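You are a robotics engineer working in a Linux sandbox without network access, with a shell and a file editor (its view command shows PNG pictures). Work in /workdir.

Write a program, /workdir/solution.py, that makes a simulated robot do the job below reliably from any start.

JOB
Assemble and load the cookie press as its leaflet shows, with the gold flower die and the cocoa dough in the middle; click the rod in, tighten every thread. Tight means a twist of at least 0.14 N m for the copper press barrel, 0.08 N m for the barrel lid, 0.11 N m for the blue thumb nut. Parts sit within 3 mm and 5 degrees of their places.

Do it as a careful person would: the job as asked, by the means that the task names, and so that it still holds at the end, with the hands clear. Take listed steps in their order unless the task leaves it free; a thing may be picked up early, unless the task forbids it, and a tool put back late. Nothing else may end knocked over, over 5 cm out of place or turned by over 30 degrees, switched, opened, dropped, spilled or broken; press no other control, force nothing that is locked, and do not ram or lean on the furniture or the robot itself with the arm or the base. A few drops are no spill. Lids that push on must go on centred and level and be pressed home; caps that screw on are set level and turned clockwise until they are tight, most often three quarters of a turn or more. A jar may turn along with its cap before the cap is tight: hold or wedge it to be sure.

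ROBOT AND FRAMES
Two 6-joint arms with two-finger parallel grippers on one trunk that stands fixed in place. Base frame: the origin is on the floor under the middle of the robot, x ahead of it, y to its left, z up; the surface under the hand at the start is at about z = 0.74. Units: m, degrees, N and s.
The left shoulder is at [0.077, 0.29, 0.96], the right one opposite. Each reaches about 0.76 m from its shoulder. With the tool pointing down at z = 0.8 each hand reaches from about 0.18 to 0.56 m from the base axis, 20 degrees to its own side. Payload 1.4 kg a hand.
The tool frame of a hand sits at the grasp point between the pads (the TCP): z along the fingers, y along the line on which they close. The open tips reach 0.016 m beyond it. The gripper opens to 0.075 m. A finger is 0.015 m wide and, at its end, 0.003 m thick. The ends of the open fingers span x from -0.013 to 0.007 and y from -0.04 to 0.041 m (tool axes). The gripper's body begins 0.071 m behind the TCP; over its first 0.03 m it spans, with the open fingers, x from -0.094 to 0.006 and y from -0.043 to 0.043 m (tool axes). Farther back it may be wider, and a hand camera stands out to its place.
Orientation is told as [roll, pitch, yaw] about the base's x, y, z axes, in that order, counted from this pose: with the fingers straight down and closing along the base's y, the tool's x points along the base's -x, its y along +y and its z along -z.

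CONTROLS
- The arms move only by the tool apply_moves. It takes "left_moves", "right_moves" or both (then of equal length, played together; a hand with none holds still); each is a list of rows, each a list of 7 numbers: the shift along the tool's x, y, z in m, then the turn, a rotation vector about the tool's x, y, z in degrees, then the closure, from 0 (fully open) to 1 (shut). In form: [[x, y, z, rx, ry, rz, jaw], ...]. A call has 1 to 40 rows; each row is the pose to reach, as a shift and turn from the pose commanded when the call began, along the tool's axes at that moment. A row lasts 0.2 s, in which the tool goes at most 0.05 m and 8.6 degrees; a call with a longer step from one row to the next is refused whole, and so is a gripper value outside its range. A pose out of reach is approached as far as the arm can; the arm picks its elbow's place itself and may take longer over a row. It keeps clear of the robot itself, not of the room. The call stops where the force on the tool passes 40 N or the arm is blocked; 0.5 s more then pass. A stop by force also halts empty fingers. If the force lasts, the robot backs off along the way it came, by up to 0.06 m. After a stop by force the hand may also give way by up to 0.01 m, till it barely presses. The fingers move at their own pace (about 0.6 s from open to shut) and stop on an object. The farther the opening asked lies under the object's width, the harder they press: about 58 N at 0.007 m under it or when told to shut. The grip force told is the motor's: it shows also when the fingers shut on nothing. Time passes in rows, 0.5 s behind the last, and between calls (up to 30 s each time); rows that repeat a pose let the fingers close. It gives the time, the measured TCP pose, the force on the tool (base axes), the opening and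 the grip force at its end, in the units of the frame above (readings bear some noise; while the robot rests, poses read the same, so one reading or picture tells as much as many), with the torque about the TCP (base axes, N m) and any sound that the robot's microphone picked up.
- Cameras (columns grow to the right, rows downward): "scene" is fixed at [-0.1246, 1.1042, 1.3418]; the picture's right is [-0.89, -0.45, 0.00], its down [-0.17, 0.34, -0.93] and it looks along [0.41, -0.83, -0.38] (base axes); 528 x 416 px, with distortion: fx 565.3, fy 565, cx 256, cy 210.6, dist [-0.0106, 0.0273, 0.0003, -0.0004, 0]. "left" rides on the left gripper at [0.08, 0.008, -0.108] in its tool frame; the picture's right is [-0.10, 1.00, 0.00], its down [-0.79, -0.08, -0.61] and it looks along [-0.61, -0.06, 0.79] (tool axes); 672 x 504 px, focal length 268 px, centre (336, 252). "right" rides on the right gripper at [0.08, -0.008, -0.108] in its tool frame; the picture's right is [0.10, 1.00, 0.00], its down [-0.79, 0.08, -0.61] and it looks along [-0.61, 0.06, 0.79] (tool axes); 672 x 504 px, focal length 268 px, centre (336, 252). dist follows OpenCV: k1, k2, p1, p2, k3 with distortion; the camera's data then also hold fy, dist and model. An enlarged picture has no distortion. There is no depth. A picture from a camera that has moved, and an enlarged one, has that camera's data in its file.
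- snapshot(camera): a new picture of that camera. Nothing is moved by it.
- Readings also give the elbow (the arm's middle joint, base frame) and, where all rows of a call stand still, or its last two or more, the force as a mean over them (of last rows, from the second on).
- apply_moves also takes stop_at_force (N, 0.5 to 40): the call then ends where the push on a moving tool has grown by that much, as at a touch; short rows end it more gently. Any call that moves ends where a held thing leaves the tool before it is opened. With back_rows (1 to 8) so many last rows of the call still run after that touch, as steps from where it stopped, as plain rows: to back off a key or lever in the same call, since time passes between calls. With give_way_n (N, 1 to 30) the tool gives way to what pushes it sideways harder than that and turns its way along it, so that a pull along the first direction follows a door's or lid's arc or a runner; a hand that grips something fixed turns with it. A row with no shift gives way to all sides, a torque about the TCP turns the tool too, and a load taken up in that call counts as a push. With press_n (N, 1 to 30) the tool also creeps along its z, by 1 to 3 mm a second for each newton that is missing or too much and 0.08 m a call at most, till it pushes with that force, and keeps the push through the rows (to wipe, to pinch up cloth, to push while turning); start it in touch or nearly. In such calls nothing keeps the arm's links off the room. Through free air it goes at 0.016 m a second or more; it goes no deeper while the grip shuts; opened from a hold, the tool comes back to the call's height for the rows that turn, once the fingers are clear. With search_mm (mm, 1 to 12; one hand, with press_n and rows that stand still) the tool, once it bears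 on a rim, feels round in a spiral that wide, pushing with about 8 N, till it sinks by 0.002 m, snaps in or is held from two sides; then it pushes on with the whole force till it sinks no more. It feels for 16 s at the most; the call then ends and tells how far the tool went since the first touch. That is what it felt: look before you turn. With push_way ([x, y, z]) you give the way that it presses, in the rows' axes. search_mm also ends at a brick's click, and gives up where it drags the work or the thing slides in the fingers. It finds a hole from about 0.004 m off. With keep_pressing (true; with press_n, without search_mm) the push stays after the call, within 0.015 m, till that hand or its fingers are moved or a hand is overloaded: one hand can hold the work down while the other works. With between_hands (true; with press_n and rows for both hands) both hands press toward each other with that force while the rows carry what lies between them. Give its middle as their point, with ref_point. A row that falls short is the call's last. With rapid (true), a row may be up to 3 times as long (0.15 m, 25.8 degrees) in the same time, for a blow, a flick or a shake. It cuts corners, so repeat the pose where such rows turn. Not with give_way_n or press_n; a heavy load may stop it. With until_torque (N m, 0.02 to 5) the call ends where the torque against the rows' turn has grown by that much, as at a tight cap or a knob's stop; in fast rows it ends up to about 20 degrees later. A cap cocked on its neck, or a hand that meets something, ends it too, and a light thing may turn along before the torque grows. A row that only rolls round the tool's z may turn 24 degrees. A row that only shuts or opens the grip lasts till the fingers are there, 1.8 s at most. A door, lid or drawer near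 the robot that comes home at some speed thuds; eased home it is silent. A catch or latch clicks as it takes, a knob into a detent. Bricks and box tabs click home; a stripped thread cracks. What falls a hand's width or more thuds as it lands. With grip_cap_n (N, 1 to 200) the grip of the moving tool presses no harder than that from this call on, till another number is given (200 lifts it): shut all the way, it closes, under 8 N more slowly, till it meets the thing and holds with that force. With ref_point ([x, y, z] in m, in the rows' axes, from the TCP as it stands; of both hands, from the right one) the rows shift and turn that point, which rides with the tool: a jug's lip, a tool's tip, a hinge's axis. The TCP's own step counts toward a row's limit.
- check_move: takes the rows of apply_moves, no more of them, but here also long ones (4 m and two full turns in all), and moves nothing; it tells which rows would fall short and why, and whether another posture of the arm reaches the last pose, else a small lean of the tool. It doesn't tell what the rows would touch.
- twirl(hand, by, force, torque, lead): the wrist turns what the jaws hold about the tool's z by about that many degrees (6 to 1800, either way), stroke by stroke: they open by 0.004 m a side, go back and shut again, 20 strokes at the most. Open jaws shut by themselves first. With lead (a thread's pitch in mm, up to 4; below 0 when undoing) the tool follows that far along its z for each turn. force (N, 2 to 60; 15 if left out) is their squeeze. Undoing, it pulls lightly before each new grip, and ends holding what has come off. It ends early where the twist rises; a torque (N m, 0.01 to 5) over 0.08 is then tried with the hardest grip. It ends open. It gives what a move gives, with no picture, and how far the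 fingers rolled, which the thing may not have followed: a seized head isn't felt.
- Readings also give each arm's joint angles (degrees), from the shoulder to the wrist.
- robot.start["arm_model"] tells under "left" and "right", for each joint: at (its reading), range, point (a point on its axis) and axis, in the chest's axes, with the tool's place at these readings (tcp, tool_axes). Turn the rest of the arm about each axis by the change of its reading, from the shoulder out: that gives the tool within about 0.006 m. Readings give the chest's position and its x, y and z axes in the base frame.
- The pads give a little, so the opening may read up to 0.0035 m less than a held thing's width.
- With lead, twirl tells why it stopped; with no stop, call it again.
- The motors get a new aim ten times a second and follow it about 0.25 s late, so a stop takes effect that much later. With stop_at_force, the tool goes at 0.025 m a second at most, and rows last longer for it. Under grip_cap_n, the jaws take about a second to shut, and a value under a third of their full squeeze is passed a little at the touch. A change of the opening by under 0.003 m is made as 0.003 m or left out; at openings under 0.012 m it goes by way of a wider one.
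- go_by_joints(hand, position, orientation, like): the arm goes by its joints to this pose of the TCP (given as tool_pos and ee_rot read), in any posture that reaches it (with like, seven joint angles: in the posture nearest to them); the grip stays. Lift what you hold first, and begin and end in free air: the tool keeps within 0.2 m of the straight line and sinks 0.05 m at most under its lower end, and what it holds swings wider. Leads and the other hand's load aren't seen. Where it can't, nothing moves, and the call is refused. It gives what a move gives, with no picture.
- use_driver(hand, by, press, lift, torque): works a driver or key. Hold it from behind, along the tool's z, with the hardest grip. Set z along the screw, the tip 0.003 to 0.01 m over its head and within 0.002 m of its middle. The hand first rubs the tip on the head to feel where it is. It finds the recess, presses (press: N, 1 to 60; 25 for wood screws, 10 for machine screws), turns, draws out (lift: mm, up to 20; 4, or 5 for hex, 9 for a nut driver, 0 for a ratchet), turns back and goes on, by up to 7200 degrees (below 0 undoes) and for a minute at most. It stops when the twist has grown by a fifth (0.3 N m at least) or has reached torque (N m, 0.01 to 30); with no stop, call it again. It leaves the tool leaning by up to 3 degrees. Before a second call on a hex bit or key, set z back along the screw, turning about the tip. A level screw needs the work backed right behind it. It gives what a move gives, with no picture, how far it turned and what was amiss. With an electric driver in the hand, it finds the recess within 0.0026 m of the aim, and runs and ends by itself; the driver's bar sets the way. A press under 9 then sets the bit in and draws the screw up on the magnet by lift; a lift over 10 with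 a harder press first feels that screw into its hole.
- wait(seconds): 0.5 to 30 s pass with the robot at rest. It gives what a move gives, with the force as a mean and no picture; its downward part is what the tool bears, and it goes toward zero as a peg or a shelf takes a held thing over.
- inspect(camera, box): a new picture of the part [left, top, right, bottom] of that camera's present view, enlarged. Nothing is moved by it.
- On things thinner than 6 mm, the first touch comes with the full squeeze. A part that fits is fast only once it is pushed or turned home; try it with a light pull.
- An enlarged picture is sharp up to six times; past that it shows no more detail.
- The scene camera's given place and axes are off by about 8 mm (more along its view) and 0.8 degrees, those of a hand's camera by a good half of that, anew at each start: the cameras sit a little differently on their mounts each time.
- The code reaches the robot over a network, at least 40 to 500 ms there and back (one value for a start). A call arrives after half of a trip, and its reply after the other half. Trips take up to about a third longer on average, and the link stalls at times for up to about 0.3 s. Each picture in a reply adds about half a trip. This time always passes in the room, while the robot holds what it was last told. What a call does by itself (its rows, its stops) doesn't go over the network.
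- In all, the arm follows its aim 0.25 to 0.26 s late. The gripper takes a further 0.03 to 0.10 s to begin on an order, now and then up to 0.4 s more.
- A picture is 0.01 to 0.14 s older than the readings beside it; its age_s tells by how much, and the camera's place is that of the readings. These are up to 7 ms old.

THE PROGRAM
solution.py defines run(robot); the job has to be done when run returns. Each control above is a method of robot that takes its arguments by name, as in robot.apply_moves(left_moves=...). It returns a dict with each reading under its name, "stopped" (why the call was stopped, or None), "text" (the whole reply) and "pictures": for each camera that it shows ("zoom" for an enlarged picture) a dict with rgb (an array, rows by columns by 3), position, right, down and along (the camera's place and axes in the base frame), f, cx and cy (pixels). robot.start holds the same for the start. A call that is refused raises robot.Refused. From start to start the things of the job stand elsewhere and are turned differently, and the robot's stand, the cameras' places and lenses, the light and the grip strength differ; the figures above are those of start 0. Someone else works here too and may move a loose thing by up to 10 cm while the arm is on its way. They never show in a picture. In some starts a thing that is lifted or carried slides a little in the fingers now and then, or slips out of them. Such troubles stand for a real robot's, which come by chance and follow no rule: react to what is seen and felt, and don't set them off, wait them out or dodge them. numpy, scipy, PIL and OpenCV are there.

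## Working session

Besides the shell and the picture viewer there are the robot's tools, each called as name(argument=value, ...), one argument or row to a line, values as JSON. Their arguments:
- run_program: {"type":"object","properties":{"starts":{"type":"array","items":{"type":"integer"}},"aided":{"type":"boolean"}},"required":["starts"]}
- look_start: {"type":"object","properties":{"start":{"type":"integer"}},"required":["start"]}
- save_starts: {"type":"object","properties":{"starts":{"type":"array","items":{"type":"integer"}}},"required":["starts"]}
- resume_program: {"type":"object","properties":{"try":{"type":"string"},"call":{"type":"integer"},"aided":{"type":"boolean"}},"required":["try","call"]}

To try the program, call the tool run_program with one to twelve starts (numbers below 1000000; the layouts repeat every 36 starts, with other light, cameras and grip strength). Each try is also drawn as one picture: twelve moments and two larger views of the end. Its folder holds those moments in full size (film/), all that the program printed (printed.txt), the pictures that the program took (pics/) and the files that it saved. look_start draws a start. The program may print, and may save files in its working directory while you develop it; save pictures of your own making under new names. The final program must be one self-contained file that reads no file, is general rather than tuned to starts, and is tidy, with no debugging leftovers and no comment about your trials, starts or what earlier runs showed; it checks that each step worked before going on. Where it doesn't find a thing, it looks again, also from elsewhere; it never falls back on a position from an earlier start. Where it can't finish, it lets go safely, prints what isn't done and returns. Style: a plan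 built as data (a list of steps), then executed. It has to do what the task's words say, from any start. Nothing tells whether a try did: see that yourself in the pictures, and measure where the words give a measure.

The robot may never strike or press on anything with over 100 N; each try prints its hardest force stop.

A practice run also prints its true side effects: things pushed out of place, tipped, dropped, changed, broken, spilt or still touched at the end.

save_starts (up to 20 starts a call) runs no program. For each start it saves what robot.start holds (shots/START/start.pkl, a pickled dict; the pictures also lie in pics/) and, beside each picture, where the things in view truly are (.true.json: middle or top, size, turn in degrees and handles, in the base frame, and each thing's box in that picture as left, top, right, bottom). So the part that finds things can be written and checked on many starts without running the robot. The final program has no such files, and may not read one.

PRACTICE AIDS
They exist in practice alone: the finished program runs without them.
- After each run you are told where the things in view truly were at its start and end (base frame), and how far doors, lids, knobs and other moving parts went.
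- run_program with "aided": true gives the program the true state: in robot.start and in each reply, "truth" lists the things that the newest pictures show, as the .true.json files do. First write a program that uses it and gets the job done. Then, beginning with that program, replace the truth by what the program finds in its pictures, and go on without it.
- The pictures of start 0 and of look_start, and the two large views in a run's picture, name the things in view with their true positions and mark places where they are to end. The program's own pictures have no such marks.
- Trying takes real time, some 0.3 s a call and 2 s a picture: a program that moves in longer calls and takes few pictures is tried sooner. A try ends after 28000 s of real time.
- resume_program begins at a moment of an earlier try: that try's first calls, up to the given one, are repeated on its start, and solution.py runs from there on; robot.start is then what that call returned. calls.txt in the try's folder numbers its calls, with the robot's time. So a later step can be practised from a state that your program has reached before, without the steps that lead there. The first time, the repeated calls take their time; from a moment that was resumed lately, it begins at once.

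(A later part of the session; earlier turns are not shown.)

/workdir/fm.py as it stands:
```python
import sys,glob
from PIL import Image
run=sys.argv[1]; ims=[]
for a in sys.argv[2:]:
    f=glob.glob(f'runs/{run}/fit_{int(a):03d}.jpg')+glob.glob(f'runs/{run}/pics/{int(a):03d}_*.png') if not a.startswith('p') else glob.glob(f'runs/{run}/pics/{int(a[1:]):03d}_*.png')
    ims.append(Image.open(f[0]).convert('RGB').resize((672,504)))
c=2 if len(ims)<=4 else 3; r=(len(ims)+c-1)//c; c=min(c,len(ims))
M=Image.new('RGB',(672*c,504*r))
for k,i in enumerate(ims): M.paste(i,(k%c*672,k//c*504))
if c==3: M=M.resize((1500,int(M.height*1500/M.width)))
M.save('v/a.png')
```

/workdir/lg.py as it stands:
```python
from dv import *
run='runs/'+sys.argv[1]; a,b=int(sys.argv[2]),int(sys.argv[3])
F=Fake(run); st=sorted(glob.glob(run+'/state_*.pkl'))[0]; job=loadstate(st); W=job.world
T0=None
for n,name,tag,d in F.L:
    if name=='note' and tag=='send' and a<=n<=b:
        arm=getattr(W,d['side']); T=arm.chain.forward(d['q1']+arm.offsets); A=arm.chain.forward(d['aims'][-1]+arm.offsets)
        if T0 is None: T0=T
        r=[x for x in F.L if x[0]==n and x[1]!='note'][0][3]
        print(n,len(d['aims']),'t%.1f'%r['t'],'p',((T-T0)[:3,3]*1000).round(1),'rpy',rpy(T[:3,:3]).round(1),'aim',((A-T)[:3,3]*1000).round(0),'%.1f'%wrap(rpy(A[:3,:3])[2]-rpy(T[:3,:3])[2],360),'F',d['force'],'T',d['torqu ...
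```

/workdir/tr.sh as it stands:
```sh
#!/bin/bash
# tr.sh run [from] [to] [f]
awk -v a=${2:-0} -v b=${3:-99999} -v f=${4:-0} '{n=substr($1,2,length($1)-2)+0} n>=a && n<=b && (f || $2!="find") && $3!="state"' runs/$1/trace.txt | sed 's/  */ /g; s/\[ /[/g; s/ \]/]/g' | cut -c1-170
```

```bash
cd /workdir; grep -n "step 9\|step 8" runs/081_start48/trace.txt; ./tr.sh 081_start48 375 445 1; for s in 49 50 51 52 53 54 55; do grep "twist nut" runs/081_start$s/trace.txt | tail -3 | cut -c1-90; done
```

```text
153:[333] == step 8 insert piston
174:[369] == step 9 insert rod
[375] find rod sup 0.84 seen 163 shift [1.37 0.39 -0.66] turn [-0. -0.05 -0.02]
[381] find rod sup 0.66 seen 141 shift [1.16 -1.46 -1.11] turn [0.51 0.6 -0.07]
[381] feel_rod pad at 53.6
[381] take rod left cost 5.4 lean 27 w 8.6 f 53.0 grip err [-0.53 0.22 2.33] [-0.47 -1.18 -0.04]
[383] find rod sup 0.76 seen 137 shift [0.05 -0.07 -1.09] turn [0.49 0.56 0.17]
[383] feel_rod pad at 54.7
[384] find foot sup 0.88 seen 753 shift [1.02 0.72 1.64] turn [0.02 -0.12 -0.]
[385] find piston sup 0.84 seen 237 shift [-0.38 0.02 0.62] turn [-0.05 -0.04 1.18]
[387] find rod sup 0.72 seen 134 shift [-0.14 0.07 1.94] turn [-0.08 -0.87 -0.23]
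[387] feel_rod pad at 52.7
[387] find press sup 0.69 seen 406 shift [0.17 0.05 0.86] turn [-0. -0. -0.]
[387] sight rod shift [0.17 0.06 0.86] at [0.23 0.71 145.31]
[389] find rod sup 0.72 seen 140 shift [-1.42 0.56 -1.51] turn [-0.18 -0.42 -0.19]
[389] feel_rod pad at 54.2
[389] find press sup 0.83 seen 435 shift [0.04 -0.73 0.18] turn [0. -0. -0.]
[389] sight rod shift [0.04 -0.74 0.18] at [-1.23 1.48 135.23]
[396] find rod sup 0.71 seen 142 shift [-0.08 0.06 -0.71] turn [0.73 1.89 -0.13]
[396] feel_rod pad at 55.0
[396] find press sup 0.75 seen 435 shift [0.16 0.19 0.56] turn [-0. -0.03 -0.]
[396] sight rod shift [0.08 0.2 0.56] at [-1.76 1.4 136.41]
[407] lower from 141.3 to 126.3 reached 136.5 off [-0.59 0.75] tilt 0.3 F [0.5 -0.2 1.5]
[410] find rod sup 0.69 seen 137 shift [1.08 -0.51 -0.21] turn [-0.21 -0.04 -0.09]
[410] feel_rod pad at 55.2
[411] find foot sup 0.90 seen 629 shift [-0.7 -0.63 0.06] turn [0.01 -0.07 -0.]
[412] find piston sup 0.82 seen 246 shift [1.6 -0.88 0.11] turn [0.08 0.09 0.24]
[415] find rod sup 0.74 seen 133 shift [0.02 0.01 2.15] turn [-0.71 -2.21 -0.11]
[415] feel_rod pad at 53.0
[415] find press sup 0.63 seen 376 shift [-0.22 0.68 -0.03] turn [0.01 0.02 -0.]
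[415] sight rod shift [-0.17 0.66 -0.03] at [3.87 -3.97 146.82]
[416] HEARD heard: crash
[418] find rod sup 0.66 seen 136 shift [-1.09 0.45 0.6] turn [-0.1 -0.25 -0.19]
[418] feel_rod pad at 52.4
[418] find press sup 0.48 seen 409 shift [0.56 0.14 0.91] turn [0. -0. 0.]
[418] sight rod shift [0. 0. 0.] at [2.03 -0.34 137.78]
[427] lower from 139.8 to 124.8 reached 123.9 off [0.49 1.24] tilt 0.3 F [0.2 -1.2 0.2]
[430] find foot sup 0.88 seen 653 shift [-0.47 0.65 1.4] turn [-0.02 0.04 0.]
[431] find rod sup 0.26 seen 188 shift [0.26 3.05 -3.15] turn [-0.47 -0.52 0.02]
[432] find rod sup 0.39 seen 201 shift [5.5 1.68 -3.25] turn [-1.47 2.48 0.02]
[434] find foot sup 0.84 seen 904 shift [-1.74 -0.66 0.52] turn [0.06 0.01 -0.]
[435] find rod sup 0.47 seen 177 shift [-0.12 -0.09 -4.34] turn [0.23 1.54 -0.]
[436] find rod sup 0.66 seen 158 shift [-2.57 -0.01 -15.78] turn [-0.15 -0.04 -0.]
[438] find foot sup 0.82 seen 848 shift [-2.2 1.63 1.25] turn [-0.14 0.2 0.]
[439] find rod sup 0.36 seen 130 shift [3.07 -0.45 -3.74] turn [0.65 0.42 -0.]
[440] find rod sup 0.40 seen 124 shift [4.05 -0.59 -5.57] turn [0.28 -0.07 0.01]
[442] find foot sup 0.84 seen 779 shift [0.14 -1.99 0.85] turn [0.01 -0.18 -0.]
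[443] find rod sup 0.40 seen 142 shift [-0.71 -1.17 -2.92] turn [-0.06 1.46 -0.]
[444] find rod sup 0.71 seen 144 shift [-2.25 0.27 1.46] turn [0.02 3.16 -0.01]
[444] in_place rod False [0.53 1.28 98.26] tilt 5.2
[444] !! insert rod: the rod is not in its place
[444] Traceback (most recent call last):
[445] !! Not done from insert rod
[845]   twist nut asked 49 screwed 2119 result None tq [0.04 0.11 0.02] F [-1.9 -1.   0.5]
[868]   twist nut asked 70 screwed 2187 result None tq [-0.08  0.11  0.19] F [-2.7 -0.5  0
[881]   twist nut asked 70 screwed 2205 result 0.29000000000000004 tq [-0.06  0.04 -0.02] 
[805]   twist nut asked 155 screwed 2009 result None tq [ 0.05 -0.16  0.03] F [-0.4 -0.6  
[814]   twist nut asked 111 screwed 2119 result None tq [ 0.14 -0.01  0.01] F [ 2.9 -0.4  
[836]   twist nut asked 70 screwed 2182 result 0.265 tq [-0.04  0.    0.  ] F [-1.3  0.6  
[864]   twist nut asked 50 screwed 2119 result None tq [0.04 0.02 0.03] F [ 0.6 -0.5  0.7]
[886]   twist nut asked 70 screwed 2188 result None tq [-0.01  0.05  0.22] F [-2.4  1.9  0
[899]   twist nut asked 70 screwed 2210 result 0.29500000000000004 tq [-0.16 -0.02 -0.03] 
[748]   twist nut asked 135 screwed 2016 result None tq [ 0.02 -0.1   0.02] F [-0.4  1.  -
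[756]   twist nut asked 104 screwed 2119 result None tq [ 0.01 -0.1   0.06] F [-3.8  1.3  
[777]   twist nut asked 70 screwed 2182 result 0.26 tq [-0.11  0.02 -0.02] F [ 2.   0.4 -0
[819]   twist nut asked 175 screwed 2120 result None tq [ 0.06 -0.12  0.03] F [ 3.  -0.9  
[841]   twist nut asked 70 screwed 2189 result None tq [-0.09  0.04  0.16] F [ 4.2 -1.4  1
[855]   twist nut asked 70 screwed 2217 result 0.255 tq [-0.1   0.01  0.03] F [-0.3  0.2 -
[979]   twist nut asked 42 screwed 2119 result None tq [0.09 0.13 0.09] F [-4.5 -0.2  0.1]
[1000]   twist nut asked 70 screwed 2188 result None tq [0.02 0.11 0.19] F [-2.2  0.7 -0.7
[1011]   twist nut asked 70 screwed 2196 result 0.28 tq [-0.01  0.04  0.01] F [0.1 0.  0. 
[883]   twist nut asked 47 screwed 2120 result None tq [-0.09 -0.01  0.04] F [-0.2 -0.7  0
[904]   twist nut asked 70 screwed 2188 result None tq [-0.03  0.05  0.2 ] F [-2.1 -0.8  2
[916]   twist nut asked 70 screwed 2201 result 0.31000000000000005 tq [ 0.02  0.11 -0.05] 
```

```bash
cd /workdir && python3 lg.py 081_start48 385 428; python3 fm.py 081_start48 385 389 396 412 415 418
```

```text
386 6 t700.0 p [0. 0. 0.] rpy [ -1.  -28.5 -14.6] aim [ 1. -0. -3.] -0.3 F [ 0.6 -1.8 -0.1] T [-0.03  0.02  0.05] w8.6 
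388 3 t703.8 p [ 0.3 -0.6 -8.4] rpy [ -1.  -28.1 -14.5] aim [ 1. -0. -3.] 0.2 F [-0.5  0.5 -0.2] T [ 0.    0.03 -0.03] w8.6 
390 1 t707.3 p [ 0.4 -0.4 -4.1] rpy [ -1.1 -29.  -14.3] aim [ 2. -1.  4.] 0.5 F [ 0.8 -0.1 -1.9] T [ 0.01 -0.04  0.02] w8.6 
391 1 t708.5 p [ 0.7 -0.3 -5.6] rpy [ -1.1 -28.9 -14.3] aim [ 3. -2. -2.] 0.1 F [-0.6  0.1  0.7] T [ 0.04  0.03 -0.02] w8.6 
392 1 t709.6 p [ 0.5 -0.1 -6. ] rpy [ -1.2 -28.9 -14.2] aim [ 1. -2.  2.] -0.0 F [ 0.7  0.2 -1. ] T [ 0.   -0.03  0.03] w8.6 
393 1 t710.8 p [ 0.5 -0.2 -6.1] rpy [ -1.2 -28.9 -14.2] aim [ 1. -2.  2.] 0.1 F [0.7 0.  0.9] T [ 0.08  0.03 -0.02] w8.6 
394 1 t711.9 p [ 0.4 -0.2 -6.1] rpy [ -1.2 -28.9 -14.2] aim [ 1. -2.  1.] 0.1 F [ 1.2 -0.5 -0.1] T [0.03 0.05 0.02] w8.6 
395 1 t713.0 p [ 0.6 -0.4 -6. ] rpy [ -1.2 -28.9 -14.2] aim [ 1. -2.  1.] 0.1 F [ 2.5 -1.   0.8] T [ 0.01  0.06 -0.01] w8.6 
397 1 t716.3 p [ 1.1 -0.6 -2.9] rpy [ -1.3 -29.6 -13.9] aim [ 3. -2.  4.] 0.3 F [ 1.3 -0.1  0.7] T [0.02 0.04 0.01] w8.6 
398 1 t717.7 p [ 1.3 -0.7 -5.9] rpy [ -1.5 -29.  -13.9] aim [ 3. -2. -1.] 0.1 F [-0.7  0.1  0.9] T [0.06 0.09 0.05] w8.6 
399 1 t719.0 p [ 0.5 -0.  -2.8] rpy [ -1.3 -29.7 -13.9] aim [ 3. -2.  4.] 0.0 F [-0.3  0.  -1.4] T [-0.03  0.01 -0.01] w8.6 
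400 1 t720.1 p [ 0.8 -0.3 -5.9] rpy [ -1.6 -29.2 -14. ] aim [ 3. -3. -1.] 0.2 F [-2.6  0.  -0.1] T [0.04 0.03 0.08] w8.6 
401 1 t721.4 p [ 0.9 -0.1 -5.8] rpy [ -1.7 -29.2 -13.6] aim [ 4. -2.  2.] 0.3 F [-1.1 -0.7 -0.2] T [ 0.05  0.05 -0.01] w8.6 
402 1 t722.6 p [ 0.9 -0.3 -5.8] rpy [ -1.7 -29.3 -13.8] aim [ 4. -2.  2.] -0.4 F [ 0.2 -0.3 -0.1] T [0.03 0.07 0.02] w8.6 
403 2 t724.0 p [ 0.7  0.3 -9.6] rpy [ -1.7 -29.  -13.8] aim [ 1. -1. -2.] 0.0 F [-0.3 -1.   0.4] T [0.02 0.07 0.03] w8.6 
404 2 t725.3 p [ 0.7  0.4 -9.2] rpy [ -1.7 -29.1 -13.8] aim [ 2. -1.  2.] -0.0 F [ 1.1 -0.2  0.2] T [0.03 0.04 0.01] w8.6 
405 3 t727.0 p [ 0.5 -0.  -9.2] rpy [ -1.7 -29.3 -13.9] aim [ 2. -2.  1.] -0.2 F [ 1.9 -0.2  1.9] T [0.05 0.19 0.04] w8.6 
406 4 t728.9 p [ 0.9  0.3 -9.8] rpy [ -1.8 -29.5 -13.8] aim [ 1. -1. -8.] -0.0 F [-1.  -0.1  5.9] T [0.06 0.22 0.02] w8.6 
407 1 t730.0 p [ 0.8  0.1 -9.4] rpy [ -1.7 -29.5 -13.8] aim [ 2. -1.  1.] 0.0 F [ 0.5 -0.2  1.5] T [ 0.02  0.   -0.01] w8.6 
408 3 t731.5 p [ 1.2  0.1 -0.5] rpy [ -1.8 -29.5 -13.8] aim [ 2. -1.  8.] -0.0 F [ 0.   0.2 -2.4] T [ 0.02 -0.01  0.01] w8.6 
409 4 t733.3 p [ -0.1 -16.8  33.2] rpy [ -1.6 -30.2 -14. ] aim [ 1. -1.  8.] 0.2 F [ 0.6  1.7 -1.4] T [ 0.   -0.04 -0.06] w8.6 
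413 6 t739.0 p [ 2.4 -3.6  1.3] rpy [ -1.5 -29.3 -14. ] aim [ 1.  1. -3.] -0.2 F [-1.2  0.3  2.5] T [0.01 0.07 0.06] w8.6 
414 2 t740.6 p [ 2.9 -4.2  0.8] rpy [ -1.3 -29.5 -14. ] aim [ 1.  1. -7.] 0.1 F [ 1.  -0.4  5.4] T [-0.04  0.19 -0.03] w8.6 
416 3 t744.5 p [ 4.7 -1.8 -8.8] rpy [ -0.8 -26.9 -13.9] aim [2. 2. 0.] -0.4 F [-2.   0.  -0.7] T [-0.01  0.01 -0.03] w8.6 heard: crash
417 1 t745.6 p [ 4.6 -2.3 -8.7] rpy [ -0.9 -26.9 -14. ] aim [ 1. -1.  1.] -0.0 F [-1.4 -0.2 -0.9] T [0.   0.03 0.05] w8.6 
419 2 t749.0 p [  4.5  -2.3 -10.9] rpy [ -0.9 -26.9 -14. ] aim [ 0. -0. -4.] -0.1 F [-0.5 -0.3  1. ] T [0.03 0.03 0.  ] w8.6 
420 2 t750.4 p [  4.   -1.8 -13.1] rpy [ -0.9 -26.8 -14. ] aim [ 1. -0. -4.] -0.1 F [-0.5 -0.6  0.7] T [0.03 0.02 0.01] w8.6 
421 2 t751.9 p [  3.9  -1.9 -15.6] rpy [ -0.9 -26.8 -14. ] aim [ 1.  0. -3.] -0.1 F [ 0.4 -0.5  0.5] T [-0.01  0.04 -0.02] w8.6 
422 2 t753.2 p [  3.6  -1.9 -17.7] rpy [ -0.9 -26.8 -14. ] aim [ 1.  0. -3.] -0.1 F [-0.1 -0.6  0.8] T [ 0.03  0.02 -0.02] w8.6 
423 2 t754.5 p [  4.4  -2.5 -19.1] rpy [ -0.8 -26.7 -14.1] aim [ 2.  0. -1.] 0.0 F [-1.7  0.4 -0.5] T [-0.05 -0.02  0.  ] w8.6 
424 2 t756.0 p [  4.1  -2.6 -19.9] rpy [ -0.7 -27.1 -14.2] aim [1. 0. 3.] -0.0 F [ 2.4 -0.1  0.4] T [ 0.01  0.04 -0.04] w8.6 
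425 3 t757.7 p [  4.9  -2.2 -22.8] rpy [ -0.9 -27.  -14. ] aim [-0. -0. -3.] 0.0 F [ 1.3 -0.5  1.2] T [0.03 0.02 0.01] w8.6 
426 2 t759.1 p [  4.7  -1.6 -24.7] rpy [ -0.8 -27.  -14. ] aim [-0. -0. -3.] -0.1 F [0.5 0.6 0.7] T [0.02 0.02 0.02] w8.6 
427 1 t760.2 p [  5.   -1.6 -24.4] rpy [ -0.8 -27.1 -14. ] aim [1. 0. 1.] -0.1 F [ 0.2 -1.2  0.2] T [-0.01  0.02  0.04] w8.6 
428 2 t761.9 p [  5.   -1.6 -24.4] rpy [ -0.8 -27.1 -14. ] aim [1. 0. 1.] -0.1 F [ 0.67 -0.39  0.17] T [0.01 0.02 0.02] w31.7 
```

View /workdir/v/a.png

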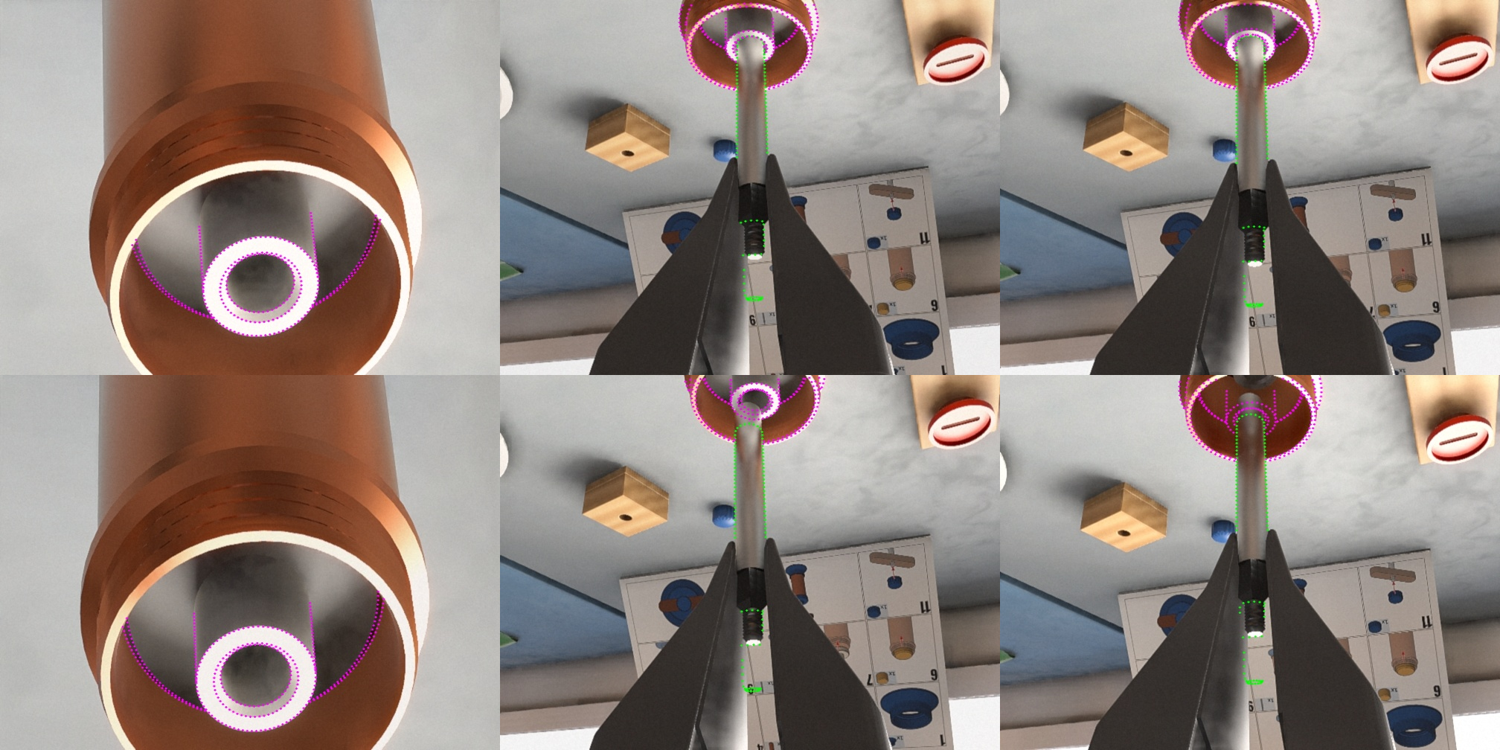

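```bash
cd /workdir && wc -l src/*.py && cat src/hands.py
```

```text
   306 src/arm.py
   281 src/edges.py
   164 src/eyes.py
   168 src/geom.py
   244 src/hands.py
   446 src/job.py
    94 src/parts.py
   200 src/planner.py
    38 src/shapes.py
   101 src/sight.py
   217 src/world.py
  2259 total


ON_TABLE = np.array([0.004, 0.004, 0.002, 0.004, 0.004, 0.004])
NEARBY = np.array([0.0015, 0.0015, 0.0015, 0.004, 0.004, 0.004])
UNDER_HAND = np.array([0.0015, 0.0015, 0.0006, 0.001, 0.001, 0.001])
PERCHED = np.array([0.002, 0.002, 0.003, 0.03, 0.03, 0.004])
LEANING = np.array([0.0015, 0.0015, 0.001, 0.015, 0.015, 0.3])
IN_HAND = np.array([0.002, 0.0006, 0.002, 0.012, 0.03, 0.01])
SLIPPED = np.array([0.008, 0.002, 0.008, 0.03, 0.15, 0.03])
PAD = np.array([0, 0, 0.012])


def upright(T, position):
    return pose(position, rot(swing(T[:3, 2], UP)) @ T[:3, :3])


def tilt(T):
    return math.degrees(math.acos(min(T[2, 2], 1)))


class Hands:
    """Looking closely, taking, carrying, setting down and turning."""

    def __init__(self, world):
        self.world = world

    def close_up(self, arm, thing, margin):
        corners = thing.corners(self.world.pose_of(thing))
        return arm.picture(corners + margin * unit(corners - corners.mean(0)))

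    def spot(self, arm, thing, spread=ON_TABLE, least=0.4):
        """Measure where a thing stands. A lying barrel is also tried end for end."""
        guesses, fits = [thing.T], []
        if thing.name == "handle" or tilt(thing.T) > 45:
            spread = np.r_[spread[:5], 12 * spread[5]]
        if tilt(thing.T) > 45:
            guesses.append(turned(thing.T, math.pi * UP, thing.middle()))
        for wider in (1, 2.5):
            picture = self.close_up(arm, thing, 2.5 * wider * spread[0])
            fits += [self.world.find(picture, thing, spread * [wider, wider, 1, 1, 1, 1], guess=guess) for guess in guesses]
            fit = best_of(fits)
            if fit and fit.support > 0.6:
                break
        if fit is None or fit.support < least:
            raise Lost(thing, "where it was")
        if thing.name == "foot":
            # From afar a picture tells the distance less well than the table's height does.
            sight = fit.T[:3, 3] - picture.T[:3, 3]
            fit.T[:3, 3] += (TABLE - fit.T[2, 3]) * sight / sight[2] / (1 + 0.12 / (sight @ sight))
        self.world.move(thing, fit.T)

    def holds(self, arm):
        return arm.spans(PARTS[arm.held.name].width, 0.006)

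    def feel(self, arm, margin=0.008):
        """Measure how the held part lies in the fingers; gives the picture. Only that tells whether a brittle one is still there."""
        thing, brittle = arm.held, PARTS[arm.held.name].force is None
        if not self.holds(arm):
            raise Lost(thing, "in the fingers")
        picture = self.close_up(arm, thing, margin)
        fit = self.world.find(picture, thing, IN_HAND, arm.tool[:3, :3])
        if fit is None or fit.support < 0.5:
            fit = best_of([fit, self.world.find(picture, thing, SLIPPED, arm.tool[:3, :3], count=8)])
        near = fit and np.linalg.norm(thing.middle(fit.T) - thing.middle()) < 0.016
        if fit and fit.support > (0.25 if near else 1 if brittle else 0.6):
            thing.grip = inv(arm.tool) @ fit.T
        elif brittle:
            raise Lost(thing, "in the fingers")
        if thing.name == "rod":
            self.feel_rod(arm, picture)
        return picture

    def feel_rod(self, arm, picture):
        """Note if the held rod has slid down. Its shaft looks the same then, so only its top is matched."""
        world, rod, axes = self.world, arm.held, arm.tool[:3, :3]

        def best(drops):
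            guesses = [world.pose_of(rod) @ pose(-drop * UP) @ turn for drop in drops for turn in TURNS[:6]]
            return best_of(world.find(picture, rod, IN_HAND * [1, 1, 1, 0.3, 0.3, 1], axes, T, 2, (SQUARE, STUD)) for T in guesses)

        stays = best([0])
        least = max(stays.merit + 0.1 if stays else 0, 0.65)
        slid = best(np.arange(0.006, 0.043, 0.006)) if least < 0.85 else None
        if slid and slid.merit > least:
            rod.grip = inv(arm.tool) @ (world.find(picture, rod, IN_HAND, axes, slid.T, 1) or slid).T

    def find_press(self, picture, T, spread):
        """Fit the press with its foot near T. Through a held barrel, the holes of the die show better than anything else."""
        world, press = self.world, self.world.press()
        fits = [world.find(picture, press, spread, guess=T, count=2)]
        if picture.arm.held.name == "barrel":
            press.body = [(HOLES, pose(PARTS["die"].rest * UP))]
            fits += [world.find(picture, press, [*spread[:5], 0.2], guess=T @ turn, count=1) for turn in TURNS[:4]]
        return best_of(fit for fit in fits if fit and fit.seen > 0.03)

    def sight(self, arm):
        """Measure the held part and the press under it in one picture. Gives how far the press is from where it was thought.

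        Under the nut there shows little but the handle, whose play makes it no guide."""
        foot = self.world.pressed[0]
        fit = self.find_press(self.feel(arm, 0.018), foot.T, UNDER_HAND)
        if fit and fit.support < 0.25 and fit.seen > 0.1:
            raise Lost(foot, "under the hand")
        if fit is None or fit.support < 0.55 or arm.held.name == "nut":
            return np.zeros(3)
        level = (arm.held.T - foot.T)[2, 3] * UP
        shift = apply(fit.T, level) - apply(foot.T, level)
        self.world.move(foot, shifted(foot.T, shift))
        return shift

    def approach(self, arm, goal, rise, opening=None):
        """Go to a pose that much above the goal, with the other hand out of the way."""
        if not self.world.other(arm).anchored:
            self.world.park(self.world.other(arm))
        if opening:
            arm.open_on_the_way(opening)
        self.world.travel(arm, shifted(goal, rise * UP))

    def rise(self, arm, height):
        """Go straight up, or as steeply as the arm's reach allows."""
        inward = unit((arm.base - arm.tool[:3, 3]) * [1, 1, 0])
        goals = np.array([shifted(arm.tool, height * (up * UP + back * inward))
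                          for up, back in ((1, 0), (0.8, 0), (1, 0.15), (1, 0.3), (1, -0.3), (1, 0.6), (1, 1), (0.5, 0))])
        arm.slide(goals[np.argmax(np.minimum(arm.chain.solve(goals)[1], 0.015))], speed=0.012)

    def shut(self, arm, thing, force):
        """Close the fingers on a part; gives its pose in the hand."""
        part = PARTS[thing.name]
        if force:
            arm.set_jaw(0, force)
        else:
            arm.pinch(part.width)
        if not (arm.spans(part.width, 0.004) or arm.rest().spans(part.width, 0.004)):
            arm.set_jaw(opening_for(thing))
            raise Lost(thing, "between the fingers")
        grip = inv(arm.tool) @ thing.T
        return shifted(grip, [0, -apply(grip, apply(inv(grip), PAD) * UP)[1], 0])

    def take(self, thing, move):
        """Take a part and lift it clear."""
        arm, part = move.arm, PARTS[thing.name]
        self.approach(arm, move.start @ move.grasp, part.rise, opening_for(thing))
        planned = inv(thing.T) @ move.start
        for spread in (ON_TABLE, NEARBY):
            before = thing.T
            try:
                self.spot(arm, thing, np.maximum(spread, PERCHED) if self.world.on_press(thing.middle()) else spread)
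            except Lost:
                if spread is ON_TABLE:
                    raise
            if gap(before, thing.T)[1] > 25:
                raise Trouble(f"the {thing.name} lies the other way round")
            arm.slide(thing.T @ planned @ move.grasp, within=0.0009, point=PAD)
        thing.T = thing.T @ planned
        thing.grip, arm.held = self.shut(arm, thing, part.force), thing
        self.rise(arm, part.rise)
        height = self.world.pose_of(thing)[2, 3]
        self.feel(arm)
        sunk = height - self.world.pose_of(thing)[2, 3]
        if sunk > 0.008:
            self.rise(arm, sunk)

    def bring(self, arm, T, within=None):
        """Take the held part straight to a pose."""
        arm.slide(T @ inv(arm.held.grip), within, arm.held.grip[:3, 3])

    def lower(self, arm, start, end, step):
        """Take the held part down in steps, until it bears on something. Joints that hardly have to move are left alone."""
        thing, forces = arm.held, [arm.force[2]]
        offset = arm.q - arm.line(start @ inv(thing.grip))[-1]
        for share in np.linspace(0, 1, int((start[2, 3] - end[2, 3]) / step + 0.5) + 1)[1:]:
            goal = between(start, end, share)
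            q = arm.line(goal @ inv(thing.grip))[-1] + offset
            arm.follow([np.where(np.abs(q - arm.q) > SLACK, q, arm.q)], 0.003, learn=False)
            arm.expect_free()
            height = self.world.pose_of(thing)[2, 3]
            lag, felt = height - goal[2, 3], arm.force[2] - np.median(forces)
            if lag > 0.007 or height < start[2, 3] - 0.002 and (lag > 0.004 or lag + felt / 1000 > 0.0045):
                break
            forces.append(arm.force[2])
        arm.relax()

    def let_go(self, arm, opening):
        thing = arm.held
        self.world.pose_of(thing)
        arm.set_jaw(opening)
        arm.held = thing.grip = None

    def set_down(self, arm, T):
        """Put the held part on the table."""
        thing, part = arm.held, PARTS[arm.held.name]
        self.approach(arm, T @ inv(thing.grip), part.rise)
        if part.force:
            self.feel(arm)
        self.bring(arm, shifted(T, 0.006 * UP), 0.002)
        self.lower(arm, shifted(T, 0.006 * UP), shifted(T, -0.009 * UP), 0.003)
        self.let_go(arm, part.opening)
        thing.T = pose([*thing.T[:2, 3], T[2, 3]], T[:3, :3])
        self.rise(arm, part.rise)
        self.spot(arm, thing)

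    def turn_to(self, arm, thing, yaw):
        """Swing the open hand round a part on the press to a yaw, and shut it there. Gives the part's pose in the hand."""
        grasp, point = THREADS[thing.name].grasp, thing.T[:3, 3]
        outward = azimuth(point - arm.base)
        now = outward + wrap(rpy(arm.tool[:3, :3])[2] - outward, 360)
        if abs(now - yaw) > 5:
            path = spun(pose(point), np.linspace(now, yaw, int(abs(now - yaw) / 3) + 2)[1:]) @ grasp
            arm.follow(arm.chain.solve(path)[0], 0.06, steady=True, rapid=True)
            arm.expect_free()
        self.spot(arm, thing, NEARBY, 0.3)
        thing.T = spun(pose(thing.T[:3, 3]), [yaw])[0]
        arm.slide(thing.T @ grasp, within=0.0012, point=PAD)
        return self.shut(arm, thing, THREADS[thing.name].force)

    def twist(self, arm, thing, grip, angles, push, limit):
        """Turn a part clockwise to each of the angles, pushing the harder the more it resists.

        Gives the twist if that passed the limit or the press began to shift, else None."""
        start, pitch = thing.T, THREADS[thing.name].pitch

        def path(a, b):
            angles = np.linspace(a, b, int(abs(b - a) / 3) + 2)[1:]
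            parts = [shifted(T, -pitch * angle / 360 * UP) for T, angle in zip(spun(start, -angles), angles)]
            return arm.chain.solve(np.array(parts) @ inv(grip))[0]

        gone, twist, ended = 0.0, 0.0, False
        if push:
            arm.follow(path(0, 0), 0.02, steady=True, push=push)
        for angle in angles:
            push = min(push * (1.15 if twist > 0.6 * limit else 1), 26)
            arm.follow(path(gone, angle), 0.03 if push else 0.05, steady=True, push=push, rapid=not push)
            arm.expect_free()
            gone, twist, now = angle, arm.torque[2], arm.tool @ grip
            if twist > limit:
                twist = (twist + arm.rest().torque[2]) / 2
            ended = twist > limit or np.linalg.norm((now - start)[:2, 3]) > 0.005 or tilt(now) > 3
            if ended:
                break
        gone -= wrap(math.degrees(angle_about(UP, start[:3, 0], now[:3, 0])) + gone, 360)
        if push or ended:
            arm.follow(path(gone, gone), 0.02, steady=True, push=push / 2)
        thing.T, thing.screwed = shifted(start, -pitch * gone / 360 * UP), thing.screwed + gone
        return twist if ended else None
```

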